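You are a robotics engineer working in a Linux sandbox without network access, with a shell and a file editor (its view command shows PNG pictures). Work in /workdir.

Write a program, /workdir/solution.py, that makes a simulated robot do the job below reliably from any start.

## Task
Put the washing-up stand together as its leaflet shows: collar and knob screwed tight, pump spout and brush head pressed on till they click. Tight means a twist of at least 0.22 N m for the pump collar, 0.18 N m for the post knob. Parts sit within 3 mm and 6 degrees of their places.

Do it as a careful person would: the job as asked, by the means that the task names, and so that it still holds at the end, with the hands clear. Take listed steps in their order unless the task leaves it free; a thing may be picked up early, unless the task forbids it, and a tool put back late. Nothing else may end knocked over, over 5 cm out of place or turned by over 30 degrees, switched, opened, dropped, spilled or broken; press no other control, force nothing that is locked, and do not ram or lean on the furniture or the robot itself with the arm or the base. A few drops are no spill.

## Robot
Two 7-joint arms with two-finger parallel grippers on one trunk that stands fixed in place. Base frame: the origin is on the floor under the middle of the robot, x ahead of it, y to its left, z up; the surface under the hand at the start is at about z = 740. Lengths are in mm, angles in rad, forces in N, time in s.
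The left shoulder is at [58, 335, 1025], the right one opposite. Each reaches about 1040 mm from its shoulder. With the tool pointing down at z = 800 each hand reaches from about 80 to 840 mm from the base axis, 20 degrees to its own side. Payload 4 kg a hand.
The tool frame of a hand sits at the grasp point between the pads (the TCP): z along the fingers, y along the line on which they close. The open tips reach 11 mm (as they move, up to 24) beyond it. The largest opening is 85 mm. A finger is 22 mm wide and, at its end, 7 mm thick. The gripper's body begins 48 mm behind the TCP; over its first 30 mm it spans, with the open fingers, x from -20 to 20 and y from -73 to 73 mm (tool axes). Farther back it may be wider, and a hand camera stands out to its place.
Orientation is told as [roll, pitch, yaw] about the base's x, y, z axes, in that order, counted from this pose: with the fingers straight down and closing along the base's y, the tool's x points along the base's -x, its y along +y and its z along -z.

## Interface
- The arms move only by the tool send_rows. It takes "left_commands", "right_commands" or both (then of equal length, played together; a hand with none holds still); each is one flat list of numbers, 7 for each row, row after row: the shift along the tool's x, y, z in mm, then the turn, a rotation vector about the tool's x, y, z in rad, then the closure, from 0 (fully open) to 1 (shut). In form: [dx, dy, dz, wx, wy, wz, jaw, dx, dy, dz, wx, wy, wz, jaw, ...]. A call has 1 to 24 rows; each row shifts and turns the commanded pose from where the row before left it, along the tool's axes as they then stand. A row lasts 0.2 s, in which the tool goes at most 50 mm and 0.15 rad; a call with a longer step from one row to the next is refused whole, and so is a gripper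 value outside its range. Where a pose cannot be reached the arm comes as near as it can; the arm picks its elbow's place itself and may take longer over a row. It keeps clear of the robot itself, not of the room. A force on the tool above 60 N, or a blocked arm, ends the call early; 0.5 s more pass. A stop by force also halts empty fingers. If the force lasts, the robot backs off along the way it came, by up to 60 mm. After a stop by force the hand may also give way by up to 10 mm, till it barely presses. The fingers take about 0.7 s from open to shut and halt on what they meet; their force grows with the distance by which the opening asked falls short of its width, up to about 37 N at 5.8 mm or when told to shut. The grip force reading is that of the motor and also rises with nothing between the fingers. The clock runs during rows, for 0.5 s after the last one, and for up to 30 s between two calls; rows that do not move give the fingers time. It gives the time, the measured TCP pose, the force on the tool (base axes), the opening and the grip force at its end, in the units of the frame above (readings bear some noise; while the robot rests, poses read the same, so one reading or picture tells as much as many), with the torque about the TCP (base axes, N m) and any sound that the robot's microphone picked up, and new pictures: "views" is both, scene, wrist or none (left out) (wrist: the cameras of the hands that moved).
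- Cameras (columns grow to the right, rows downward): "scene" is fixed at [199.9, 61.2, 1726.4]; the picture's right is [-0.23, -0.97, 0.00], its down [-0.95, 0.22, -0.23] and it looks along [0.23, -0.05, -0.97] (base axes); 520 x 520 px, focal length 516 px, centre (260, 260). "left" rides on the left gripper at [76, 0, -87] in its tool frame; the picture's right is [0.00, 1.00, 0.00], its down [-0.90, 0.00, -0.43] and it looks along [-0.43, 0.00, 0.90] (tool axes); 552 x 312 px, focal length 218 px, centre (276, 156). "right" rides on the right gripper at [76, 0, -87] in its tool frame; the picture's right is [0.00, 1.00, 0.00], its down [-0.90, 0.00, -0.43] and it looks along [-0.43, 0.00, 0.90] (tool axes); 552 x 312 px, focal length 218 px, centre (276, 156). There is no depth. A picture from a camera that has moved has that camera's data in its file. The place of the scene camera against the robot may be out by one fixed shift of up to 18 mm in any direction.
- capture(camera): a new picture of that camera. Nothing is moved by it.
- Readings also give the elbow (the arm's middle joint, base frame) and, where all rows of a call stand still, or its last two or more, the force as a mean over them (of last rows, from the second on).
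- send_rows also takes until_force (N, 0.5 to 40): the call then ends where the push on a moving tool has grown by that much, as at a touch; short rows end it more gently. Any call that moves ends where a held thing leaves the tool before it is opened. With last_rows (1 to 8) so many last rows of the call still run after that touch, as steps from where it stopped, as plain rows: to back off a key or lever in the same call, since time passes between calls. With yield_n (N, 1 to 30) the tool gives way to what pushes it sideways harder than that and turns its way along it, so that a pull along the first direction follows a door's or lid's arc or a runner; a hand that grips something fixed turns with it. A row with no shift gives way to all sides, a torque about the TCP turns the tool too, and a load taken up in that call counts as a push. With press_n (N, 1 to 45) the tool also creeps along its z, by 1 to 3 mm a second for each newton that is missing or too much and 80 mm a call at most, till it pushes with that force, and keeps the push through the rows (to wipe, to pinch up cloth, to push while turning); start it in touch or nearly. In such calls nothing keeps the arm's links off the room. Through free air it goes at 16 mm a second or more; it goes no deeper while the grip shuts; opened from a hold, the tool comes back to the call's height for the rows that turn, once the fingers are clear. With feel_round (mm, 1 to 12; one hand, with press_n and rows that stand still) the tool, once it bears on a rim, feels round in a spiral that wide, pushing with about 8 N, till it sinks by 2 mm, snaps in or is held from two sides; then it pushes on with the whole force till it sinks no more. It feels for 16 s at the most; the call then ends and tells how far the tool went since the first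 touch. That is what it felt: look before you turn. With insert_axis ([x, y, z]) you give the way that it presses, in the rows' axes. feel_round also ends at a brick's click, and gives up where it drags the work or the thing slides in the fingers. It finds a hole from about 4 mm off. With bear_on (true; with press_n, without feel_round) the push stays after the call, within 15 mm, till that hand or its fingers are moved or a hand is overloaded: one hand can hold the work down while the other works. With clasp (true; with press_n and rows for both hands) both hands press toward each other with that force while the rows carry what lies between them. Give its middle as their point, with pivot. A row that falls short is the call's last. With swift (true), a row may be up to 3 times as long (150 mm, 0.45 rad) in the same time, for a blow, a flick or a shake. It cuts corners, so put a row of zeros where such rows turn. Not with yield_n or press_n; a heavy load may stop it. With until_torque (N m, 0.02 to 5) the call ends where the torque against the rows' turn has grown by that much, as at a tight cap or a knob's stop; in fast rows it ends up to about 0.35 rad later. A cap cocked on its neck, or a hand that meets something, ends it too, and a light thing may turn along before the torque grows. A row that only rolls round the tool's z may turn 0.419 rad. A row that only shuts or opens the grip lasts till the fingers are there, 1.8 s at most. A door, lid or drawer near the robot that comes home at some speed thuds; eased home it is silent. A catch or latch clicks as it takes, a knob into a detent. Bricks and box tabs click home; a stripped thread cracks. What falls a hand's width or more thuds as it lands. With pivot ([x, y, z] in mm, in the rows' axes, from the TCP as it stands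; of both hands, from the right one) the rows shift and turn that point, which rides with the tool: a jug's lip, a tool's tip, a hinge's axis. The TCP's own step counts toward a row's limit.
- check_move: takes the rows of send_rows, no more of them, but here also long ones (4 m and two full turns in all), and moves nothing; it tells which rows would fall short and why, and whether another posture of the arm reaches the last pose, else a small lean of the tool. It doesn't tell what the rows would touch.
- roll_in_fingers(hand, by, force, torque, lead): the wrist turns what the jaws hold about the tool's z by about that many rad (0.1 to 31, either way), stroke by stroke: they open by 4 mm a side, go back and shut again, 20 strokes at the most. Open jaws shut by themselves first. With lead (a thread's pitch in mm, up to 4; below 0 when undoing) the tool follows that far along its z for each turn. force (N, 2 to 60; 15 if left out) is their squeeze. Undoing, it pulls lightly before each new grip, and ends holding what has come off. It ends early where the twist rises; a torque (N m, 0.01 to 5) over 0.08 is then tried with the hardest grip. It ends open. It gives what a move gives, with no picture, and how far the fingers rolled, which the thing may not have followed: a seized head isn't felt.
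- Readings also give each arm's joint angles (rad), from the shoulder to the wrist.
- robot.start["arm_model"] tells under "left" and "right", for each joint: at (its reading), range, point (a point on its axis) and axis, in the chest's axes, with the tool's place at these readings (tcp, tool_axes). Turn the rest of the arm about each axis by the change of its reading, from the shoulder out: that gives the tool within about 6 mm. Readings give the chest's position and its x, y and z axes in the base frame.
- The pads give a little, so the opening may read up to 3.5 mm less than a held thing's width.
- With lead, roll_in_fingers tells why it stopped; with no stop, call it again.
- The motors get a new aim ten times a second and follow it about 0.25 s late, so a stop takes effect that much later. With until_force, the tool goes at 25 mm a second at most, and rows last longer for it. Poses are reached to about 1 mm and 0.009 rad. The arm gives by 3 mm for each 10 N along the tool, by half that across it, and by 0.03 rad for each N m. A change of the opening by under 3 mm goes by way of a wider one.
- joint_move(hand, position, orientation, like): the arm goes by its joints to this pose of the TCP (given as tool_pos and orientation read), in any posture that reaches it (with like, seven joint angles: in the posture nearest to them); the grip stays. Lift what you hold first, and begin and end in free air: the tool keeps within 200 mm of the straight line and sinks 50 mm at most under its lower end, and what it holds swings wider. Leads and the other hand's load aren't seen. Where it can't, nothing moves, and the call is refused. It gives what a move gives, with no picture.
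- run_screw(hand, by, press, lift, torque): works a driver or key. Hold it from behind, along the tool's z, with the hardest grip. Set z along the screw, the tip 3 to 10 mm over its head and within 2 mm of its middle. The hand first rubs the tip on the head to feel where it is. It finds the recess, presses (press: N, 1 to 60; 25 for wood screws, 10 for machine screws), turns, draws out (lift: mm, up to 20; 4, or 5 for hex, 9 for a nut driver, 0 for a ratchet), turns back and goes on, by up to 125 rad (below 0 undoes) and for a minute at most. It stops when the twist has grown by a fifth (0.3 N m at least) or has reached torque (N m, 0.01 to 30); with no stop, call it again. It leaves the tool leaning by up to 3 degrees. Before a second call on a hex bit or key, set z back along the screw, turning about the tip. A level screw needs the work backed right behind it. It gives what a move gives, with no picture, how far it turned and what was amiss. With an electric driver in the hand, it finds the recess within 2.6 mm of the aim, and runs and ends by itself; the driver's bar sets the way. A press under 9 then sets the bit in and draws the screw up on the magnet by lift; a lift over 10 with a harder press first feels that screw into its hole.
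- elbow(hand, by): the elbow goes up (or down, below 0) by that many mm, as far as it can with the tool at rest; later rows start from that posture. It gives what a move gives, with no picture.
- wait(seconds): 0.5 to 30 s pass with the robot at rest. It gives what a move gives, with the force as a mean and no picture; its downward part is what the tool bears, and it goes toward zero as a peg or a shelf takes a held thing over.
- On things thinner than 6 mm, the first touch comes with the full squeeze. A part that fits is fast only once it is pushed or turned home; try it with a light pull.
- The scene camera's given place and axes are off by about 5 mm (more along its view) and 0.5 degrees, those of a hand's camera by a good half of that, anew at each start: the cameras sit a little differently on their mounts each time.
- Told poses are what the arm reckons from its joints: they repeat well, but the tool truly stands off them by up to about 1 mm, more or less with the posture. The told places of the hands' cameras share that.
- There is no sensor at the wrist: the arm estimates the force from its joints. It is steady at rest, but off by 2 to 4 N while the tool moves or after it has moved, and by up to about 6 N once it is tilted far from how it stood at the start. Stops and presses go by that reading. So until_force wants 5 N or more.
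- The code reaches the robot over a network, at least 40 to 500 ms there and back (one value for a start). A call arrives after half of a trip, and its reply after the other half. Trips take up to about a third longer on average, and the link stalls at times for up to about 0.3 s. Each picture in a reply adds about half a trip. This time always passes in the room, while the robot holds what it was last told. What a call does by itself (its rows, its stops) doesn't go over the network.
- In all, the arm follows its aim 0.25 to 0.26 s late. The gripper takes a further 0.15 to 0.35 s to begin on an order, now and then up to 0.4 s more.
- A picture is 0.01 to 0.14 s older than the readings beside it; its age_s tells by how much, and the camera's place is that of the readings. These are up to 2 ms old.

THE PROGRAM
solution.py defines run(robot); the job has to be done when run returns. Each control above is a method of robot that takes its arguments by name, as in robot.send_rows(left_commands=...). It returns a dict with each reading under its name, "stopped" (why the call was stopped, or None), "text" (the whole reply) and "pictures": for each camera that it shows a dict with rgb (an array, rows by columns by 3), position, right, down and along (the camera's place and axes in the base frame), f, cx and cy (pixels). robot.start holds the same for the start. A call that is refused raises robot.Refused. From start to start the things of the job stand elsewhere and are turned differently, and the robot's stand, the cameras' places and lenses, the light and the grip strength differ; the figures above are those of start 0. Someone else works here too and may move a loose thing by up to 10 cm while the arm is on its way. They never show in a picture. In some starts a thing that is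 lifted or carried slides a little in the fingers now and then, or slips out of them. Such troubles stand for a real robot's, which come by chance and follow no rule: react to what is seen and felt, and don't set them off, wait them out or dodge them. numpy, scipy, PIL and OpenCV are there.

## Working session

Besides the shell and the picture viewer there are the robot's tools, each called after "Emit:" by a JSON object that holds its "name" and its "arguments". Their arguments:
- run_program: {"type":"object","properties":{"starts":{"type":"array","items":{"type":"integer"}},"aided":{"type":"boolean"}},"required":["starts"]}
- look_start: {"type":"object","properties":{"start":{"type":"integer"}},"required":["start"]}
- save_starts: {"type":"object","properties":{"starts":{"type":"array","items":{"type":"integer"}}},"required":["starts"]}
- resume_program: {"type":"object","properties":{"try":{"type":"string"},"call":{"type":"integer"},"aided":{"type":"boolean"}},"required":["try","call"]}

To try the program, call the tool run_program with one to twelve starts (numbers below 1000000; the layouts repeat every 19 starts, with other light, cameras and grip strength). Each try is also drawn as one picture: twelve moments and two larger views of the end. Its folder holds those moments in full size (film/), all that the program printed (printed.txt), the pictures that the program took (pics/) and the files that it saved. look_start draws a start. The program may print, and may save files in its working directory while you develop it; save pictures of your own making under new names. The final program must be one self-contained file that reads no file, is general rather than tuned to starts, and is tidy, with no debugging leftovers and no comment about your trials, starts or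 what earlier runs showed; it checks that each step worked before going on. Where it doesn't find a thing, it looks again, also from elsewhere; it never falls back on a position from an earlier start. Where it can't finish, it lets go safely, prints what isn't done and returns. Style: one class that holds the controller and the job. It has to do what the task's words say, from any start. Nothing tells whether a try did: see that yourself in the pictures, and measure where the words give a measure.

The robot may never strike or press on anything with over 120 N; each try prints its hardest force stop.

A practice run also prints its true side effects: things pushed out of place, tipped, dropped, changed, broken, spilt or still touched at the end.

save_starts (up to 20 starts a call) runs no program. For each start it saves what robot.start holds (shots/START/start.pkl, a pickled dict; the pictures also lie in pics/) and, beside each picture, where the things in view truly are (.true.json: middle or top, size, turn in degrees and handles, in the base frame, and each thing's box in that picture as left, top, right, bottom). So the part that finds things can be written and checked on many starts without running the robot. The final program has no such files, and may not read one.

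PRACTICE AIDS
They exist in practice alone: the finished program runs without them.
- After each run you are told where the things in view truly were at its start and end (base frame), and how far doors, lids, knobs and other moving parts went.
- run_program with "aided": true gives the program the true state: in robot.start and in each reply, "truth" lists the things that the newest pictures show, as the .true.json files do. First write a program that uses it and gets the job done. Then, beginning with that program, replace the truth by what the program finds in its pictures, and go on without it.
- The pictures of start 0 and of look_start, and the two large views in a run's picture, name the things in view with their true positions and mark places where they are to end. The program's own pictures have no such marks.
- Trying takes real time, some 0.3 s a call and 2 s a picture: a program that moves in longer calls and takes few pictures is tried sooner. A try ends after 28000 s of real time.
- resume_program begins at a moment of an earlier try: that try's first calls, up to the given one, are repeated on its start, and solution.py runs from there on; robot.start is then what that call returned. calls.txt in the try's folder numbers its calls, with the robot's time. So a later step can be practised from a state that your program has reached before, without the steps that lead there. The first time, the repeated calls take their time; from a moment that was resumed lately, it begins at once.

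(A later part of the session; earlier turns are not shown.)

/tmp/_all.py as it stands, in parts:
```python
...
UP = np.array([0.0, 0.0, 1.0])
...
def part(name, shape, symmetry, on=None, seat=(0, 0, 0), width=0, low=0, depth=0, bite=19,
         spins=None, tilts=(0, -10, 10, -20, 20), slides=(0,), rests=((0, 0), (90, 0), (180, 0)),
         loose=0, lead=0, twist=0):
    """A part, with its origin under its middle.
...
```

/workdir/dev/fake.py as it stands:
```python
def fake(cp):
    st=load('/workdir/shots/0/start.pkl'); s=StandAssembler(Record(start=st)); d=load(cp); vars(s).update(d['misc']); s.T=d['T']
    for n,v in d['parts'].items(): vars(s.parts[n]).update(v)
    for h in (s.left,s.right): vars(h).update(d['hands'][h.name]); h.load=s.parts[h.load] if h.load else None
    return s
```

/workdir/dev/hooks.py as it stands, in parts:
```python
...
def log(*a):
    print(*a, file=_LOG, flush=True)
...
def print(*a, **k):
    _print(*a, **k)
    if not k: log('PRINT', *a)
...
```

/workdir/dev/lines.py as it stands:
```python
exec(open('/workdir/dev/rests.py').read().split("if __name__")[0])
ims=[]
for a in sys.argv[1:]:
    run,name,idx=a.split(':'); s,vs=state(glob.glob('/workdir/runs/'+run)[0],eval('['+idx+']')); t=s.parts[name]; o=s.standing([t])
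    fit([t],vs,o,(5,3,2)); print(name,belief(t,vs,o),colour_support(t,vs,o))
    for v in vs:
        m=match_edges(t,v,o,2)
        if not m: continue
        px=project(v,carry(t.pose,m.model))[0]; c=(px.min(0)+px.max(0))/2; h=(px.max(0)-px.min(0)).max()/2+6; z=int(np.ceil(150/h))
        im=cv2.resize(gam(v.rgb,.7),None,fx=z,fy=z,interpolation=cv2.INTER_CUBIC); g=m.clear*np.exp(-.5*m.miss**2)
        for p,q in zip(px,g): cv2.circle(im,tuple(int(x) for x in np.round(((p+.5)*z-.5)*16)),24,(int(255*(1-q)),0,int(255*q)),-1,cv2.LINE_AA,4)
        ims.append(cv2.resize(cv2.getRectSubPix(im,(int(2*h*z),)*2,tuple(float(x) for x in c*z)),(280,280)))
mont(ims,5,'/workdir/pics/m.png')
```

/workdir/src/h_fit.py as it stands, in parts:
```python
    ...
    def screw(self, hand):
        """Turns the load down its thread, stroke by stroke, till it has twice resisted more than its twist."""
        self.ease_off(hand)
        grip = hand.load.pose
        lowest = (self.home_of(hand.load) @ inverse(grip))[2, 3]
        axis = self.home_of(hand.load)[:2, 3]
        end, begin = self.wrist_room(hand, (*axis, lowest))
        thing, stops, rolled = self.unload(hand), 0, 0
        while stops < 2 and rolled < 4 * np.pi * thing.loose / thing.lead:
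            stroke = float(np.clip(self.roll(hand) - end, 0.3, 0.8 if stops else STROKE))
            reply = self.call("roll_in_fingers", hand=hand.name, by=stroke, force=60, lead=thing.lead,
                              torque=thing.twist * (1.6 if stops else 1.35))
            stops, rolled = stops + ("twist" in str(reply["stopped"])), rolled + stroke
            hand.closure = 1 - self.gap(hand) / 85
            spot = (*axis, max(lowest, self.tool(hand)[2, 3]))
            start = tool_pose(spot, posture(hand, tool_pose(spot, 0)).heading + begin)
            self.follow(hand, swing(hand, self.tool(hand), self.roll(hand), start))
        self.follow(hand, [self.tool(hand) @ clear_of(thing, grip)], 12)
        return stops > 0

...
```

Emit:
{"name": "run_program", "arguments": {"starts": [57,58,59,60,61,62,63,64,65,66,70,75], "aided": true}}

```text
start 57: the program ran to its end; ended at 1865 s after 743 calls; force stops 0; side effects: none; picture: runs/022_start57/film.png
truly, at the start (base frame, mm): stand base middle [516.0, 54.0, 753.0], turned -90.0 degrees; soap flask middle [506.0, 309.0, 787.0], turned 169.0 degrees; pump insert middle [516.0, -165.0, 798.0], turned -91.0 degrees; sponge grid middle [385.0, 175.0, 748.0], turned -154.0 degrees; brush pot middle [626.0, -131.0, 761.0], turned 124.0 degrees; brush handle middle [644.0, -211.0, 801.0], turned -10.0 degrees; square post middle [515.0, -221.0, 867.0], turned -91.0 degrees; cloth bar middle [411.0, -69.0, 753.0], turned -97.0 degrees; pump collar middle [622.0, 328.0, 748.0], turned -6.0 degrees; pump spout middle [391.0, 299.0, 752.0], turned 85.0 degrees; brush head middle [337.0, -44.0, 758.0], turned 32.0 degrees; post knob middle [661.0, -44.0, 749.0], turned -98.0 degrees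; packing block middle [516.0, -193.0, 775.0], turned -91.0 degrees; link piece middle [645.0, -295.0, 747.0], turned -90.0 degrees; stand leaflet middle [829.0, 121.0, 873.0], turned -87.0 degrees
truly, at the end (base frame, mm): stand base middle [516.0, 54.0, 753.0], turned -90.0 degrees; soap flask middle [584.0, 362.0, 766.0], turned 143.0 degrees; pump insert middle [516.0, -165.0, 798.0], turned -91.0 degrees; sponge grid middle [493.0, 53.0, 768.0], turned -90.0 degrees; brush pot middle [503.0, -31.0, 773.0], turned 158.0 degrees; brush handle middle [504.0, -31.0, 820.0], turned 14.0 degrees; square post middle [552.0, 54.0, 843.0], turned 0.0 degrees; cloth bar middle [553.0, 54.0, 929.0], turned -90.0 degrees; pump collar middle [645.0, 310.0, 748.0], turned -5.0 degrees; pump spout middle [391.0, 299.0, 752.0], turned 85.0 degrees; brush head middle [504.0, -31.0, 888.0], turned 46.0 degrees; post knob middle [552.0, 54.0, 937.0], turned 94.0 degrees
The stand is assembled.

start 58: the program ran to its end; ended at 1482 s after 658 calls; force stops 0; side effects: none; picture: runs/022_start58/film.png
truly, at the start (base frame, mm): stand base middle [465.0, 72.0, 753.0], turned 81.0 degrees; soap flask middle [622.0, 311.0, 787.0], turned 6.0 degrees; pump insert middle [546.0, -123.0, 798.0], turned -102.0 degrees; sponge grid middle [329.0, 111.0, 748.0], turned 9.0 degrees; brush pot middle [423.0, -137.0, 761.0], turned 129.0 degrees; brush handle middle [316.0, -299.0, 801.0], turned 153.0 degrees; square post middle [535.0, -178.0, 867.0], turned -102.0 degrees; cloth bar middle [320.0, -84.0, 753.0], turned 106.0 degrees; pump collar middle [307.0, 330.0, 748.0], turned 41.0 degrees; pump spout middle [435.0, 350.0, 752.0], turned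 -89.0 degrees; brush head middle [409.0, -241.0, 758.0], turned 46.0 degrees; post knob middle [238.0, -175.0, 749.0], turned -158.0 degrees; packing block middle [541.0, -150.0, 775.0], turned -102.0 degrees; link piece middle [545.0, -295.0, 747.0], turned -90.0 degrees; stand leaflet middle [751.0, 9.0, 873.0], turned -105.0 degrees; power block middle [615.0, -297.0, 751.0], turned -90.0 degrees
truly, at the end (base frame, mm): stand base middle [466.0, 72.0, 753.0], turned 81.0 degrees; soap flask middle [464.0, -14.0, 799.0], turned -9.0 degrees; sponge grid middle [490.0, 68.0, 768.0], turned 81.0 degrees; brush pot middle [494.0, 153.0, 773.0], turned 139.0 degrees; brush handle middle [494.0, 153.0, 820.0], turned -162.0 degrees; square post middle [430.0, 77.0, 843.0], turned -10.0 degrees; cloth bar middle [430.0, 77.0, 929.0], turned 79.0 degrees; pump collar middle [464.0, -14.0, 844.0], turned 25.0 degrees; pump spout middle [475.0, -15.0, 876.0], turned 81.0 degrees; brush head middle [494.0, 153.0, 888.0], turned 20.0 degrees; post knob middle [430.0, 77.0, 937.0], turned 97.0 degrees
The stand is assembled.

start 59: the program ran to its end; ended at 2043 s after 832 calls; force stops 0; side effects: none; picture: runs/022_start59/film.png
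truly, at the start (base frame, mm): stand base middle [482.0, 77.0, 753.0], turned -89.0 degrees; soap flask middle [555.0, 361.0, 787.0], turned 175.0 degrees; pump insert middle [524.0, -100.0, 798.0], turned -102.0 degrees; sponge grid middle [349.0, 216.0, 748.0], turned -66.0 degrees; brush pot middle [420.0, -281.0, 761.0], turned 129.0 degrees; brush handle middle [596.0, -32.0, 801.0], turned -47.0 degrees; square post middle [513.0, -155.0, 867.0], turned -102.0 degrees; cloth bar middle [383.0, 44.0, 753.0], turned -96.0 degrees; pump collar middle [373.0, 307.0, 748.0], turned -54.0 degrees; pump spout middle [316.0, 90.0, 752.0], turned -10.0 degrees; brush head middle [619.0, 41.0, 758.0], turned 143.0 degrees; post knob middle [453.0, 346.0, 749.0], turned -172.0 degrees; packing block middle [518.0, -127.0, 775.0], turned -102.0 degrees; link piece middle [595.0, -245.0, 747.0], turned -90.0 degrees; stand leaflet middle [783.0, 128.0, 873.0], turned -95.0 degrees; power block middle [665.0, -247.0, 751.0], turned -90.0 degrees
truly, at the end (base frame, mm): stand base middle [482.0, 77.0, 753.0], turned -89.0 degrees; soap flask middle [469.0, 162.0, 799.0], turned -178.0 degrees; sponge grid middle [459.0, 78.0, 768.0], turned -89.0 degrees; brush pot middle [470.0, -8.0, 773.0], turned 164.0 degrees; brush handle middle [631.0, 22.0, 754.0], turned -52.0 degrees; square post middle [518.0, 78.0, 843.0], turned -90.0 degrees; cloth bar middle [518.0, 78.0, 929.0], turned -91.0 degrees; pump collar middle [469.0, 162.0, 844.0], turned -65.0 degrees; pump spout middle [457.0, 162.0, 876.0], turned -89.0 degrees; brush head middle [611.0, 50.0, 758.0], turned 146.0 degrees; post knob middle [518.0, 78.0, 937.0], turned 84.0 degrees
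The stand is assembled.

start 60: the program ran to its end; ended at 1486 s after 729 calls; force stops 0; side effects: lb link0 was pushed out of place; picture: runs/022_start60/film.png
truly, at the start (base frame, mm): stand base middle [512.0, 57.0, 753.0], turned -92.0 degrees; soap flask middle [635.0, 155.0, 787.0], turned 19.0 degrees; pump insert middle [655.0, -129.0, 798.0], turned -70.0 degrees; sponge grid middle [453.0, 330.0, 748.0], turned -78.0 degrees; brush pot middle [527.0, -323.0, 761.0], turned -57.0 degrees; brush handle middle [374.0, -255.0, 801.0], turned -25.0 degrees; square post middle [674.0, -181.0, 867.0], turned -70.0 degrees; cloth bar middle [378.0, 99.0, 753.0], turned -112.0 degrees; pump collar middle [620.0, -33.0, 748.0], turned -62.0 degrees; pump spout middle [576.0, 305.0, 752.0], turned -137.0 degrees; brush head middle [445.0, -178.0, 758.0], turned 57.0 degrees; post knob middle [363.0, 263.0, 749.0], turned -24.0 degrees; packing block middle [665.0, -155.0, 775.0], turned -70.0 degrees; link piece middle [645.0, -295.0, 747.0], turned -90.0 degrees; stand leaflet middle [828.0, 150.0, 873.0], turned -77.0 degrees
truly, at the end (base frame, mm): stand base middle [512.0, 57.0, 753.0], turned -92.0 degrees; soap flask middle [504.0, 143.0, 799.0], turned -2.0 degrees; sponge grid middle [489.0, 58.0, 768.0], turned -92.0 degrees; brush pot middle [496.0, -27.0, 773.0], turned -13.0 degrees; brush handle middle [496.0, -27.0, 820.0], turned 1.0 degrees; square post middle [800.0, -262.0, 748.0], turned -68.0 degrees; cloth bar middle [378.0, 99.0, 753.0], turned -112.0 degrees; pump collar middle [504.0, 143.0, 844.0], turned -80.0 degrees; pump spout middle [492.0, 144.0, 876.0], turned -93.0 degrees; brush head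 middle [496.0, -27.0, 888.0], turned 80.0 degrees; post knob middle [363.0, 263.0, 749.0], turned -24.0 degrees
The stand is assembled.

start 61: the program ran to its end; ended at 2876 s after 1198 calls; force stops 0; side effects: none; picture: runs/022_start61/film.png
truly, at the start (base frame, mm): stand base middle [535.0, 35.0, 753.0], turned -90.0 degrees; soap flask middle [491.0, 292.0, 787.0], turned -112.0 degrees; pump insert middle [527.0, -135.0, 798.0], turned -100.0 degrees; sponge grid middle [361.0, 259.0, 748.0], turned 92.0 degrees; brush pot middle [405.0, -278.0, 761.0], turned 44.0 degrees; brush handle middle [489.0, -293.0, 801.0], turned -71.0 degrees; square post middle [517.0, -191.0, 867.0], turned -100.0 degrees; cloth bar middle [380.0, -38.0, 753.0], turned 46.0 degrees; pump collar middle [645.0, 90.0, 748.0], turned -32.0 degrees; pump spout middle [620.0, 270.0, 752.0], turned 127.0 degrees; brush head middle [416.0, 104.0, 758.0], turned -24.0 degrees; post knob middle [414.0, -173.0, 749.0], turned -75.0 degrees; packing block middle [522.0, -163.0, 775.0], turned -100.0 degrees; link piece middle [645.0, -295.0, 747.0], turned -90.0 degrees
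truly, at the end (base frame, mm): stand base middle [535.0, 35.0, 753.0], turned -90.0 degrees; soap flask middle [523.0, 120.0, 799.0], turned -90.0 degrees; pump insert middle [524.0, 120.0, 822.0], turned -175.0 degrees; sponge grid middle [512.0, 34.0, 768.0], turned 90.0 degrees; brush pot middle [522.0, -50.0, 773.0], turned 63.0 degrees; brush handle middle [522.0, -50.0, 820.0], turned 105.0 degrees; square post middle [571.0, 35.0, 843.0], turned -2.0 degrees; cloth bar middle [571.0, 35.0, 929.0], turned 84.0 degrees; pump collar middle [777.0, -270.0, 759.0], turned -84.0 degrees; pump spout middle [620.0, 270.0, 752.0], turned 127.0 degrees; brush head middle [522.0, -50.0, 888.0], turned 61.0 degrees; post knob middle [571.0, 35.0, 938.0], turned -105.0 degrees
The stand is assembled.

start 62: the program ran to its end; ended at 1593 s after 624 calls; force stops 0; side effects: none; picture: runs/022_start62/film.png
truly, at the start (base frame, mm): stand base middle [540.0, 38.0, 753.0], turned -91.0 degrees; soap flask middle [611.0, 289.0, 787.0], turned 168.0 degrees; pump insert middle [527.0, -157.0, 798.0], turned -103.0 degrees; sponge grid middle [357.0, 193.0, 748.0], turned 103.0 degrees; brush pot middle [663.0, 20.0, 761.0], turned 85.0 degrees; brush handle middle [387.0, -12.0, 801.0], turned -18.0 degrees; square post middle [514.0, -212.0, 867.0], turned -103.0 degrees; cloth bar middle [376.0, -176.0, 753.0], turned 90.0 degrees; pump collar middle [660.0, 182.0, 748.0], turned 73.0 degrees; pump spout middle [387.0, 93.0, 752.0], turned 85.0 degrees; brush head middle [645.0, -176.0, 758.0], turned 123.0 degrees; post knob middle [466.0, 324.0, 749.0], turned 164.0 degrees; packing block middle [520.0, -184.0, 775.0], turned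 -103.0 degrees; link piece middle [645.0, -295.0, 747.0], turned -90.0 degrees; power block middle [715.0, -297.0, 751.0], turned -90.0 degrees; lamp module middle [715.0, -398.0, 751.0], turned -90.0 degrees
truly, at the end (base frame, mm): stand base middle [540.0, 38.0, 753.0], turned -91.0 degrees; soap flask middle [529.0, 124.0, 799.0], turned -90.0 degrees; sponge grid middle [516.0, 38.0, 768.0], turned 89.0 degrees; brush pot middle [625.0, -69.0, 763.0], turned -14.0 degrees; brush handle middle [387.0, -12.0, 801.0], turned -18.0 degrees; square post middle [576.0, 38.0, 843.0], turned -92.0 degrees; cloth bar middle [576.0, 38.0, 929.0], turned 87.0 degrees; pump collar middle [529.0, 124.0, 844.0], turned 32.0 degrees; pump spout middle [517.0, 124.0, 876.0], turned -91.0 degrees; brush head middle [645.0, -176.0, 758.0], turned 123.0 degrees; post knob middle [576.0, 38.0, 937.0], turned 72.0 degrees
The stand is assembled.

start 63: the program ran to its end; ended at 1636 s after 655 calls; force stops 0; side effects: none; picture: runs/022_start63/film.png
truly, at the start (base frame, mm): stand base middle [431.0, 43.0, 753.0], turned -92.0 degrees; soap flask middle [553.0, 339.0, 787.0], turned 87.0 degrees; pump insert middle [524.0, -129.0, 750.0], turned -60.0 degrees; sponge grid middle [395.0, 342.0, 748.0], turned 151.0 degrees; brush pot middle [342.0, -203.0, 761.0], turned -71.0 degrees; brush handle middle [554.0, 97.0, 801.0], turned 77.0 degrees; square post middle [474.0, -237.0, 867.0], turned -101.0 degrees; cloth bar middle [262.0, -192.0, 753.0], turned 95.0 degrees; pump collar middle [315.0, 136.0, 748.0], turned 171.0 degrees; pump spout middle [346.0, 218.0, 752.0], turned -6.0 degrees; brush head middle [301.0, 52.0,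 758.0], turned 30.0 degrees; post knob middle [432.0, 249.0, 749.0], turned -172.0 degrees; packing block middle [479.0, -210.0, 775.0], turned -101.0 degrees; stand leaflet middle [715.0, 41.0, 873.0], turned -93.0 degrees; link piece middle [545.0, -295.0, 747.0], turned -90.0 degrees; power block middle [615.0, -297.0, 751.0], turned -90.0 degrees
truly, at the end (base frame, mm): stand base middle [430.0, 43.0, 753.0], turned -92.0 degrees; soap flask middle [421.0, 128.0, 799.0], turned 90.0 degrees; sponge grid middle [407.0, 44.0, 768.0], turned 88.0 degrees; brush pot middle [415.0, -41.0, 773.0], turned -63.0 degrees; brush handle middle [415.0, -41.0, 820.0], turned 80.0 degrees; square post middle [484.0, -202.0, 907.0], turned -106.0 degrees; cloth bar middle [262.0, -192.0, 753.0], turned 95.0 degrees; pump collar middle [421.0, 128.0, 844.0], turned -150.0 degrees; pump spout middle [409.0, 129.0, 876.0], turned -92.0 degrees; brush head middle [415.0, -41.0, 888.0], turned 74.0 degrees; post knob middle [432.0, 249.0, 749.0], turned -172.0 degrees
The stand is assembled.

start 64: the program ran to its end; ended at 1865 s after 738 calls; force stops 0; side effects: none; picture: runs/022_start64/film.png
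truly, at the start (base frame, mm): stand base middle [427.0, 79.0, 753.0], turned -88.0 degrees; soap flask middle [563.0, 63.0, 787.0], turned -161.0 degrees; pump insert middle [548.0, -72.0, 750.0], turned -21.0 degrees; sponge grid middle [548.0, 319.0, 748.0], turned -88.0 degrees; brush pot middle [316.0, -87.0, 761.0], turned 157.0 degrees; brush handle middle [324.0, 60.0, 801.0], turned -120.0 degrees; square post middle [495.0, -148.0, 867.0], turned -108.0 degrees; cloth bar middle [368.0, 299.0, 753.0], turned -93.0 degrees; pump collar middle [280.0, 210.0, 748.0], turned 91.0 degrees; pump spout middle [285.0, 118.0, 752.0], turned 100.0 degrees; brush head middle [397.0, -320.0, 758.0], turned -153.0 degrees; post knob middle [293.0, -175.0, 749.0], turned -33.0 degrees; packing block middle [504.0, -121.0, 775.0], turned -108.0 degrees; link piece middle [545.0, -295.0, 747.0], turned -90.0 degrees; power block middle [615.0, -297.0, 751.0], turned -90.0 degrees; stand leaflet middle [734.0, 56.0, 873.0], turned -97.0 degrees
truly, at the end (base frame, mm): stand base middle [427.0, 79.0, 753.0], turned -88.0 degrees; soap flask middle [520.0, -28.0, 776.0], turned 178.0 degrees; pump insert middle [570.0, -152.0, 750.0], turned 76.0 degrees; sponge grid middle [403.0, 78.0, 768.0], turned 92.0 degrees; brush pot middle [416.0, -7.0, 773.0], turned 56.0 degrees; brush handle middle [417.0, -7.0, 820.0], turned -121.0 degrees; square post middle [463.0, 80.0, 843.0], turned -91.0 degrees; cloth bar middle [463.0, 80.0, 929.0], turned -91.0 degrees; pump collar middle [280.0, 210.0, 748.0], turned 91.0 degrees; pump spout middle [285.0, 118.0, 752.0], turned 100.0 degrees; brush head middle [416.0, -7.0, 888.0], turned -119.0 degrees; post knob middle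 [463.0, 80.0, 937.0], turned -45.0 degrees
The stand is assembled.

start 65: the program ran to its end; ended at 2108 s after 847 calls; force stops 0; side effects: none; picture: runs/022_start65/film.png
truly, at the start (base frame, mm): stand base middle [422.0, 123.0, 753.0], turned -91.0 degrees; soap flask middle [548.0, 79.0, 787.0], turned 131.0 degrees; pump insert middle [563.0, -99.0, 798.0], turned -87.0 degrees; sponge grid middle [300.0, 340.0, 748.0], turned -132.0 degrees; brush pot middle [278.0, 120.0, 761.0], turned -34.0 degrees; brush handle middle [369.0, -141.0, 801.0], turned 107.0 degrees; square post middle [565.0, -154.0, 867.0], turned -87.0 degrees; cloth bar middle [280.0, -94.0, 753.0], turned 62.0 degrees; pump collar middle [562.0, 253.0, 748.0], turned 172.0 degrees; pump spout middle [550.0, 313.0, 752.0], turned -106.0 degrees; brush head middle [443.0, -194.0, 758.0], turned 104.0 degrees; post knob middle [271.0, 227.0, 749.0], turned 104.0 degrees; packing block middle [564.0, -126.0, 775.0], turned -87.0 degrees; link piece middle [545.0, -245.0, 747.0], turned -90.0 degrees; stand leaflet middle [732.0, 78.0, 873.0], turned -98.0 degrees
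truly, at the end (base frame, mm): stand base middle [422.0, 123.0, 753.0], turned -91.0 degrees; soap flask middle [412.0, 209.0, 799.0], turned 179.0 degrees; pump insert middle [412.0, 209.0, 822.0], turned -94.0 degrees; sponge grid middle [398.0, 123.0, 768.0], turned 89.0 degrees; brush pot middle [407.0, 39.0, 773.0], turned -40.0 degrees; brush handle middle [407.0, 38.0, 820.0], turned 125.0 degrees; square post middle [458.0, 123.0, 843.0], turned -1.0 degrees; cloth bar middle [458.0, 122.0, 929.0], turned 88.0 degrees; pump collar middle [412.0, 209.0, 844.0], turned 131.0 degrees; pump spout middle [400.0, 210.0, 876.0], turned -91.0 degrees; brush head middle [407.0, 38.0, 888.0], turned 131.0 degrees; post knob middle [458.0, 123.0, 937.0], turned 72.0 degrees
The stand is assembled.

start 66: the program ran to its end; ended at 1903 s after 754 calls; force stops 0; side effects: none; picture: runs/022_start66/film.png
truly, at the start (base frame, mm): stand base middle [467.0, 109.0, 753.0], turned -89.0 degrees; soap flask middle [322.0, 260.0, 787.0], turned -107.0 degrees; pump insert middle [493.0, -85.0, 798.0], turned -89.0 degrees; sponge grid middle [623.0, 117.0, 748.0], turned -150.0 degrees; brush pot middle [334.0, -113.0, 761.0], turned 73.0 degrees; brush handle middle [286.0, -193.0, 801.0], turned 20.0 degrees; square post middle [495.0, -141.0, 867.0], turned -89.0 degrees; cloth bar middle [370.0, 35.0, 753.0], turned -90.0 degrees; pump collar middle [532.0, 319.0, 748.0], turned -131.0 degrees; pump spout middle [329.0, 142.0, 752.0], turned -4.0 degrees; brush head middle [373.0, -188.0, 758.0], turned 17.0 degrees; post knob middle [295.0, 21.0, 749.0], turned 43.0 degrees; packing block middle [494.0, -113.0, 775.0], turned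 -89.0 degrees; link piece middle [595.0, -245.0, 747.0], turned -90.0 degrees; power block middle [665.0, -247.0, 751.0], turned -90.0 degrees
truly, at the end (base frame, mm): stand base middle [466.0, 109.0, 753.0], turned -89.0 degrees; soap flask middle [453.0, 193.0, 799.0], turned -88.0 degrees; pump insert middle [453.0, 193.0, 822.0], turned -59.0 degrees; sponge grid middle [443.0, 108.0, 768.0], turned 91.0 degrees; brush pot middle [454.0, 23.0, 773.0], turned 102.0 degrees; brush handle middle [454.0, 23.0, 820.0], turned 31.0 degrees; square post middle [493.0, -5.0, 799.0], turned 91.0 degrees; cloth bar middle [370.0, 35.0, 753.0], turned -90.0 degrees; pump collar middle [453.0, 193.0, 844.0], turned -174.0 degrees; pump spout middle [351.0, 265.0, 752.0], turned 11.0 degrees; brush head middle [447.0, -268.0, 761.0], turned -126.0 degrees; post knob middle [295.0, 21.0, 749.0], turned 43.0 degrees
The stand is assembled.

start 70: the program ran to its end; ended at 1305 s after 582 calls; force stops 0; side effects: none; picture: runs/022_start70/film.png
truly, at the start (base frame, mm): stand base middle [566.0, 133.0, 753.0], turned -86.0 degrees; soap flask middle [567.0, 349.0, 787.0], turned -1.0 degrees; pump insert middle [482.0, -32.0, 750.0], turned -105.0 degrees; sponge grid middle [302.0, 252.0, 748.0], turned 83.0 degrees; brush pot middle [445.0, -107.0, 761.0], turned 149.0 degrees; brush handle middle [452.0, -176.0, 801.0], turned -144.0 degrees; square post middle [549.0, -131.0, 867.0], turned -95.0 degrees; cloth bar middle [334.0, 33.0, 753.0], turned -120.0 degrees; pump collar middle [387.0, 180.0, 748.0], turned -167.0 degrees; pump spout middle [464.0, 485.0, 752.0], turned -34.0 degrees; brush head middle [299.0, -86.0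, 758.0], turned -4.0 degrees; post knob middle [311.0, 345.0, 749.0], turned -179.0 degrees; packing block middle [551.0, -104.0, 775.0], turned -95.0 degrees; link piece middle [595.0, -195.0, 747.0], turned -90.0 degrees; stand leaflet middle [791.0, 195.0, 873.0], turned -92.0 degrees; power block middle [665.0, -197.0, 751.0], turned -90.0 degrees
truly, at the end (base frame, mm): stand base middle [566.0, 133.0, 753.0], turned -86.0 degrees; soap flask middle [549.0, 217.0, 799.0], turned 5.0 degrees; pump insert middle [548.0, 217.0, 822.0], turned 43.0 degrees; sponge grid middle [543.0, 131.0, 768.0], turned 94.0 degrees; brush pot middle [558.0, 47.0, 773.0], turned 145.0 degrees; brush handle middle [558.0, 47.0, 820.0], turned -86.0 degrees; square post middle [567.0, -95.0, 907.0], turned -106.0 degrees; cloth bar middle [334.0, 33.0, 753.0], turned -120.0 degrees; pump collar middle [549.0, 217.0, 844.0], turned -125.0 degrees; pump spout middle [536.0, 216.0, 876.0], turned -87.0 degrees; brush head middle [558.0, 47.0, 888.0], turned 24.0 degrees; post knob middle [311.0, 345.0, 749.0], turned -179.0 degrees
The stand is assembled.

start 75: the program ran to its end; ended at 1918 s after 945 calls; force stops 0; side effects: none; picture: runs/022_start75/film.png
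truly, at the start (base frame, mm): stand base middle [429.0, 60.0, 753.0], turned -93.0 degrees; soap flask middle [551.0, 77.0, 787.0], turned 122.0 degrees; pump insert middle [528.0, -129.0, 750.0], turned 177.0 degrees; sponge grid middle [332.0, 267.0, 748.0], turned -21.0 degrees; brush pot middle [321.0, -275.0, 761.0], turned 157.0 degrees; brush handle middle [604.0, -238.0, 801.0], turned -108.0 degrees; square post middle [461.0, -261.0, 867.0], turned -80.0 degrees; cloth bar middle [325.0, -8.0, 753.0], turned -83.0 degrees; pump collar middle [288.0, 156.0, 748.0], turned -39.0 degrees; pump spout middle [538.0, 340.0, 752.0], turned 124.0 degrees; brush head middle [356.0, -155.0, 758.0], turned 124.0 degrees; post knob middle [371.0, 343.0, 749.0], turned 156.0 degrees; packing block middle [456.0, -234.0, 775.0], turned -80.0 degrees; stand leaflet middle [706.0, 32.0, 873.0], turned -88.0 degrees; link piece middle [545.0, -295.0, 747.0], turned -90.0 degrees; power block middle [615.0, -297.0, 751.0], turned -90.0 degrees
truly, at the end (base frame, mm): stand base middle [429.0, 60.0, 753.0], turned -93.0 degrees; soap flask middle [421.0, 145.0, 799.0], turned 179.0 degrees; sponge grid middle [405.0, 60.0, 768.0], turned -93.0 degrees; brush pot middle [412.0, -25.0, 773.0], turned 161.0 degrees; brush handle middle [412.0, -25.0, 820.0], turned -80.0 degrees; square post middle [465.0, 58.0, 843.0], turned -4.0 degrees; cloth bar middle [465.0, 58.0, 929.0], turned -95.0 degrees; pump collar middle [421.0, 145.0, 844.0], turned -121.0 degrees; pump spout middle [409.0, 145.0, 876.0], turned -93.0 degrees; brush head middle [412.0, -24.0, 888.0], turned 144.0 degrees; post knob middle [465.0, 58.0, 937.0], turned 114.0 degrees
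The stand is assembled.
```

```bash
cd /workdir
for s in 57 58 59 60 61 62 63 64 65 66 70 75; do echo -n "$s: "; python3 - $s <<'P'
import sys,re
L=open(f'/workdir/runs/022_start{sys.argv[1]}/log.txt').read().split('\n'); cur=None; out=[]
for l in L:
    if l.startswith('DROPPED'):
        m=re.match(r'DROPPED (\w+) (\[.*?\]) tilt (\d+)',l); cur=[m[1],str([int(x) for x in eval(m[2])]).replace(' ',''),m[3],'']
    elif cur and l.startswith('take'): cur[3]+='t'
    elif cur and l.startswith('TAKE F'): cur[3]+='!'
    elif cur and l.startswith('FIND'): cur[3]+='f'
    elif cur and l.startswith('SINK F'): cur[3]+='s'
    elif l.startswith('GAVE UP'): out.append(' '.join(cur or ['(nodrop)'])+' FAIL:'+l[8:48]); cur=None
    elif cur and l.startswith('== check'): out.append(' '.join(cur)); cur=None
print(' | '.join(out))
P
done
```

```text
57: flask [584,362,766] 90 ffff FAIL:flask neither hand can bring the flask t | pot [706,-78,763] 90 ftf!ttt | head [371,-17,758] 0 ft
58: grid [342,98,748] 0 ft | pot [433,-106,761] 0 ft | insert [445,-203,751] 82 ft | head [353,-189,758] 0 ft
59: insert [533,-23,774] 77 ft | handle [628,23,754] 93 ffff FAIL:handle neither hand can bring the handle | spout [342,117,752] 0 ft | post [572,-41,767] 105 fft!tftt | (nodrop) FAIL:knob the knob does not sit fast
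60: handle [387,-215,801] 0 ft | collar [590,-12,748] 0 ft | post [800,-262,748] 90 fffft!t!t!t!t!t! FAIL:post neither hand can bring the post to 
61: pot [405,-278,761] 0 ft | handle [573,-314,756] 89 fttt | collar [777,-270,759] 90 ftf!tftf!ftftf!tftf!tf!ff FAIL:collar the collar is not to be seen | head [451,53,758] 0 ftf!t
62: flask [678,371,766] 90 fttt | grid [387,168,748] 0 ft | pot [625,-69,763] 90 ffff FAIL:pot neither hand can bring the pot to it
63: grid [401,310,748] 0 ft | post [484,-203,907] 0 fff FAIL:post the right hand finds no clear way
64: flask [520,-28,776] 90 ff FAIL:flask the flask is not to be seen | grid [508,354,748] 180 ft | pot [271,-33,763] 90 ftftttf!t | (nodrop) FAIL:knob the knob does not sit fast
65: insert [531,18,750] 82 ft!t!t!t!t!t!t!t!t!ft!tf!t | collar [537,243,748] 0 ft | head [422,-199,758] 0 ft | knob [225,211,749] 0 ftt
66: spout [351,265,752] 180 ffff FAIL:spout neither hand can bring the spout t | (nodrop) FAIL:head the right hand finds no clear way | post [493,-5,799] 109 ffff FAIL:post neither hand can bring the post to 
70: grid [329,244,748] 0 ft | post [567,-95,907] 0 ff FAIL:post the post is not to be seen
75: insert [510,-332,755] 91 ft!t!t!t!t!t!t!t!t!ft!t!t!tft!ft!t!tt | handle [582,-214,801] 0 ft | collar [327,144,748] 0 ft | knob [450,409,749] 0 ft
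```

```bash
cd /workdir && for s in 59 64 61; do echo "== $s"; tac runs/022_start$s/log.txt | sed '/^take knob/q' | tac | grep -E '^(take|held|press|in_place|NOT|measure (bar|knob) )|roll_in' | sed -E 's/roll_in_fingers//; s/force=60 lead=2 //; s/(by=[0-9]\.[0-9]{1,2})[0-9]*/\1/; s/(torque=0\.[0-9]{2})[0-9]*/\1/; s/the twist at the wrist rose to the torque asked for/TWIST/; s/j3 [-0-9.]+ el [-0-9]+//' | tr -s ' ' | cut -c1-190 | awk 'NR<=6 || NR>10' | head -22; done
```

```text
== 59
take knob left 4.8 tilt 0 spare 24 to [519. 78. 928.]
measure knob True [174, 175] 0.72[-0.1 -0. 0.1] at [453.2 346.3 749.6] y-13.1 l0.0 | err [0.2 0.3 0.6] y-172.0 l0
held knob [ 0.03 -0.11 17.16] [-0. -0.06 0.08] force 28.4
measure bar True [177, 178] 0.84[0.3 0.4 0. ] at [518.3 78. 929. ] y91.0 l0.0 | err [ 0.3 -0. -0. ] y-89.0 l0
press knob [8. 2.1] {} left [ 1.07 -0.09 5.84] F [-0.8, -0.4, 8.0]
 #788 1791s l by=0.3 torque=0.24 | 518.6 78.5 957.6 | -0.1 0.1 74.0 F 0 0 0 Tz -0.02 g 40.9 fingers rolled: 0.297 strokes: 1
 #799 1860s l by=2.30 torque=0.24 | 517.6 78.0 955.1 | -0.1 0.0 87.6 F 0 1 0 Tz 0.08 g 40.9 fingers rolled: 2.304 strokes: 2
 #801 1874s l by=2.30 torque=0.24 | 517.6 77.9 954.5 | 0.2 -0.2 87.6 F -1 0 0 Tz -0.15 g 40.3 fingers rolled: 2.304 strokes: 2
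 #803 1887s l by=2.30 torque=0.24 | 517.9 78.3 953.5 | 0.0 -0.1 87.3 F 0 0 -1 Tz -0.05 g 40.9 fingers rolled: 2.304 strokes: 2
 #805 1901s l by=2.30 torque=0.24 | 517.9 78.7 954.4 | 0.1 0.1 87.2 F 0 1 0 Tz -0.02 g 40.9 fingers rolled: 2.304 strokes: 2
 #807 1914s l by=2.31 torque=0.24 | 517.3 78.9 953.9 | -0.2 0.2 87.1 F 0 0 0 Tz -0.02 g 40.9 fingers rolled: 2.321 strokes: 2
 #809 1928s l by=2.31 torque=0.24 | 517.8 77.5 954.0 | 0.2 -0.1 86.7 F 0 1 0 Tz -0.04 g 40.9 fingers rolled: 2.321 strokes: 2
 #811 1942s l by=2.32 torque=0.24 | 517.8 77.8 953.5 | -0.1 0.0 86.6 F 0 0 0 Tz -0.08 g 40.3 fingers rolled: 2.321 strokes: 2
 #813 1956s l by=2.31 torque=0.24 | 517.3 77.7 953.7 | -0.3 -0.1 87.1 F 0 1 -1 Tz -0.07 g 40.9 fingers rolled: 2.304 strokes: 2
 #815 1969s l by=2.31 torque=0.24 | 518.0 78.6 953.9 | 0.3 0.0 87.1 F 0 0 0 Tz 0.01 g 40.9 fingers rolled: 2.304 strokes: 2
 #817 1983s l by=2.31 torque=0.24 | 517.3 78.0 953.2 | -0.1 0.0 86.8 F -1 0 -1 Tz -0.02 g 40.9 fingers rolled: 2.304 strokes: 2
 #819 1997s l by=2.31 torque=0.24 | 518.0 77.7 954.5 | 0.0 -0.1 86.7 F -1 1 0 Tz 0.06 g 40.9 fingers rolled: 2.321 strokes: 2
 #821 2011s l by=2.31 torque=0.24 | 518.3 78.2 953.7 | -0.1 -0.1 86.8 F 0 0 -1 Tz -0.05 g 40.3 fingers rolled: 2.321 strokes: 2
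 #823 2025s l by=2.31 torque=0.24 | 518.6 78.9 953.6 | 0.0 0.1 86.6 F -1 0 -1 Tz -0.08 g 40.9 fingers rolled: 2.321 strokes: 2
measure bar True [179, 180] 0.85[-1. -0.9 0. ] at [518.2 77.8 929. ] y89.0 l0.0 | err [ 0.2 -0.2 -0. ] y-91.0 l0
measure knob True [179, 180] 0.76[-0.4 0.2 0. ] 0.76[-0.1 0.2 0.5] at [517.8 77.9 937.5] y-88.9 l0.0 | err [-0.2 -0.1 0.5] y84.0 l0
measure knob True [179, 180] 0.76[-0.4 0.2 0. ] at [517.8 77.9 937.5] y-88.9 l0.0 | err [-0.2 -0.1 0.5] y84.0 l0
== 64
take knob left 5.3 tilt 0 spare 24 to [463. 80. 928.]
measure knob True [159, 160] 0.76[-0.6 0.3 0.2] at [ 293.5 -174.8 749.7] y3.3 l0.0 | err [0.5 0.2 0.7] y-33.0 l0
held knob [-1.12 -0.13 17.05] [0. 0.29 0.01] force 41.2
measure bar True [162, 163] 0.86[ 0.1 -0.1 0. ] at [462.7 79.6 929. ] y91.4 l0.0 | err [-0.3 -0.4 -0. ] y-89.0 l0
press knob [8. 2.1] {} left [ 0.25 -0.31 5.65] F [1.5, -0.2, 9.0]
 #697 1621s l by=0.33 torque=0.24 | 462.3 78.5 957.4 | 0.0 -0.3 72.9 F 1 -2 0 Tz -0.04 g 40.3 fingers rolled: 0.332 strokes: 1
 #707 1691s l by=2.33 torque=0.24 | 461.4 79.9 955.5 | -0.1 -0.2 83.1 F 0 -2 0 Tz 0.0 g 40.7 fingers rolled: 2.339 strokes: 2
 #709 1706s l by=2.32 torque=0.24 | 462.3 80.2 954.0 | 0.1 0.1 82.9 F 1 -1 0 Tz -0.22 g 40.3 fingers rolled: 2.321 strokes: 2
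 #711 1720s l by=2.34 torque=0.24 | 461.4 80.2 954.0 | -0.1 0.1 82.5 F 2 -2 -1 Tz 0.0 g 40.7 fingers rolled: 2.339 strokes: 2
 #713 1734s l by=2.34 torque=0.24 | 463.2 80.3 953.4 | 0.2 0.1 82.3 F 2 -1 0 Tz 0.06 g 39.2 fingers rolled: 2.339 strokes: 2
 #715 1748s l by=2.33 torque=0.24 | 461.9 80.1 954.1 | -0.2 0.1 82.5 F 1 -2 -1 Tz -0.09 g 40.7 fingers rolled: 2.339 strokes: 2
 #717 1762s l by=2.35 torque=0.24 | 462.1 80.1 953.7 | 0.3 -0.2 82.0 F 2 -1 1 Tz 0.1 g 40.3 fingers rolled: 2.356 strokes: 2
 #719 1776s l by=2.34 torque=0.24 | 462.1 80.0 953.5 | -0.2 0.0 82.4 F 1 0 0 Tz -0.06 g 40.7 fingers rolled: 2.339 strokes: 2
 #721 1790s l by=2.33 torque=0.24 | 462.4 80.2 953.8 | -0.1 0.0 82.6 F 2 -1 0 Tz -0.1 g 40.3 fingers rolled: 2.339 strokes: 2
 #723 1804s l by=2.34 torque=0.24 | 462.3 80.1 953.0 | 0.4 -0.2 82.5 F 1 -1 1 Tz -0.14 g 40.7 fingers rolled: 2.339 strokes: 2
 #725 1818s l by=2.34 torque=0.24 | 461.6 80.6 954.5 | -0.1 0.1 82.6 F 1 -2 0 Tz -0.07 g 40.3 fingers rolled: 2.339 strokes: 2
 #727 1832s l by=2.33 torque=0.24 | 462.0 80.0 954.2 | 0.0 0.0 82.6 F 1 -1 -1 Tz 0.1 g 40.7 fingers rolled: 2.339 strokes: 2
 #729 1846s l by=2.34 torque=0.24 | 461.7 80.1 953.7 | -0.2 0.0 82.2 F 2 -1 0 Tz 0.01 g 40.7 fingers rolled: 2.339 strokes: 2
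measure bar True [164, 165] 0.87[-0.4 -0.3 -0. ] at [462.2 80.2 929. ] y89.4 l0.0 | err [-0.8 0.2 -0. ] y-91.0 l0
measure knob True [164, 165] 0.72[-0.2 -0. 0. ] 0.72[-0. 0. 0.6] at [462. 80.1 937.5] y-13.2 l0.0 | err [-1. 0.1 0.5] y-45.0 l0
measure knob True [164, 165] 0.72[-0.2 -0. 0. ] at [462. 80.1 937.5] y-13.2 l0.0 | err [-1. 0.1 0.5] y-45.0 l0
in_place knob [-0.2 -0.1 0. ] [0. 0. 0.]
== 61
take knob left 4.9 tilt 0 spare 24 to [571. 35. 928.]
measure knob True [271, 272] 0.63[-0.5 -0.1 0.1] at [ 413.5 -172.9 749.6] y-9.3 l0.0 | err [-0.5 0.1 0.6] y-75.0 l0
held knob [-0.63 0.06 17.06] [ 0. -0.11 -0.2 ] force 27.8
measure bar True [274, 275] 0.82[-0.7 -0. -0. ] at [571.3 35.9 929. ] y90.2 l0.0 | err [ 0.3 0.9 -0. ] y90.0 l0
press knob [8. 2.1] {} left [ 0.39 -0.04 5.37] F [1.2, 0.9, 8.8]
 #1120 2516s l by=0.3 torque=0.24 | 571.4 34.4 954.5 | 0.6 -0.6 72.6 F -1 0 -1 Tz 0.07 g 40.5 fingers rolled: 0.297 strokes: 1
 #1131 2585s l by=2.30 torque=0.24 | 571.2 35.8 951.8 | 0.1 -0.1 86.4 F 0 0 0 Tz 0.05 g 40.7 fingers rolled: 2.304 strokes: 2
 #1133 2599s l by=2.30 torque=0.24 | 571.1 36.7 951.4 | -0.2 0.3 86.0 F 1 0 -1 Tz 0.02 g 40.5 fingers rolled: 2.304 strokes: 2
 #1135 2623s l by=2.31 torque=0.24 | 571.3 36.0 951.6 | 0.0 0.4 167.2 F 2 2 1 Tz 0.15 g 39.6 fingers rolled: 1.623 strokes: 2 stopped: TWIST
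 #1137 2632s l by=0.8 torque=0.28 | 571.2 36.1 952.0 | 0.0 0.0 172.6 F -1 1 -1 Tz 0.0 g 40.7 fingers rolled: 0.803 strokes: 1
 #1139 2641s l by=0.8 torque=0.28 | 571.4 36.2 951.4 | -0.1 0.0 172.6 F -1 0 0 Tz 0.08 g 40.5 fingers rolled: 0.803 strokes: 1
 #1141 2650s l by=0.8 torque=0.28 | 571.2 36.2 952.2 | 0.1 0.1 172.8 F 0 1 0 Tz 0.12 g 40.7 fingers rolled: 0.803 strokes: 1
 #1143 2658s l by=0.8 torque=0.28 | 571.1 36.0 951.8 | -0.1 -0.2 172.7 F 3 1 0 Tz 0.08 g 39.6 fingers rolled: 0.803 strokes: 1
 #1145 2667s l by=0.8 torque=0.28 | 571.0 35.9 951.7 | 0.0 -0.1 172.3 F 0 -1 0 Tz 0.17 g 40.7 fingers rolled: 0.803 strokes: 1
 #1147 2676s l by=0.8 torque=0.28 | 571.0 36.0 951.6 | 0.0 0.0 172.9 F 1 -1 0 Tz 0.24 g 39.6 fingers rolled: 0.803 strokes: 1
 #1149 2685s l by=0.8 torque=0.28 | 571.0 36.0 951.7 | 0.1 0.1 172.4 F 2 1 0 Tz 0.16 g 40.7 fingers rolled: 0.803 strokes: 1
 #1151 2694s l by=0.8 torque=0.28 | 570.7 35.9 951.9 | -0.2 -0.1 172.5 F 2 -1 -2 Tz 0.06 g 40.5 fingers rolled: 0.803 strokes: 1
 #1153 2702s l by=0.8 torque=0.28 | 571.4 36.4 951.3 | 0.4 0.0 172.6 F 0 0 0 Tz 0.15 g 40.7 fingers rolled: 0.803 strokes: 1
 #1155 2711s l by=0.8 torque=0.28 | 571.1 36.1 952.0 | -0.3 0.2 172.8 F 1 0 1 Tz 0.17 g 40.5 fingers rolled: 0.803 strokes: 1
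 #1157 2719s l by=0.8 torque=0.28 | 571.5 35.9 951.8 | 0.2 0.1 172.6 F 1 0 -1 Tz 0.04 g 40.7 fingers rolled: 0.803 strokes: 1
 #1159 2728s l by=0.8 torque=0.28 | 571.3 35.8 951.5 | -0.2 0.0 172.3 F 1 2 0 Tz 0.03 g 40.5 fingers rolled: 0.803 strokes: 1
 #1161 2737s l by=0.8 torque=0.28 | 571.6 36.1 951.9 | 0.1 0.0 172.5 F 0 1 1 Tz 0.07 g 40.7 fingers rolled: 0.803 strokes: 1
```

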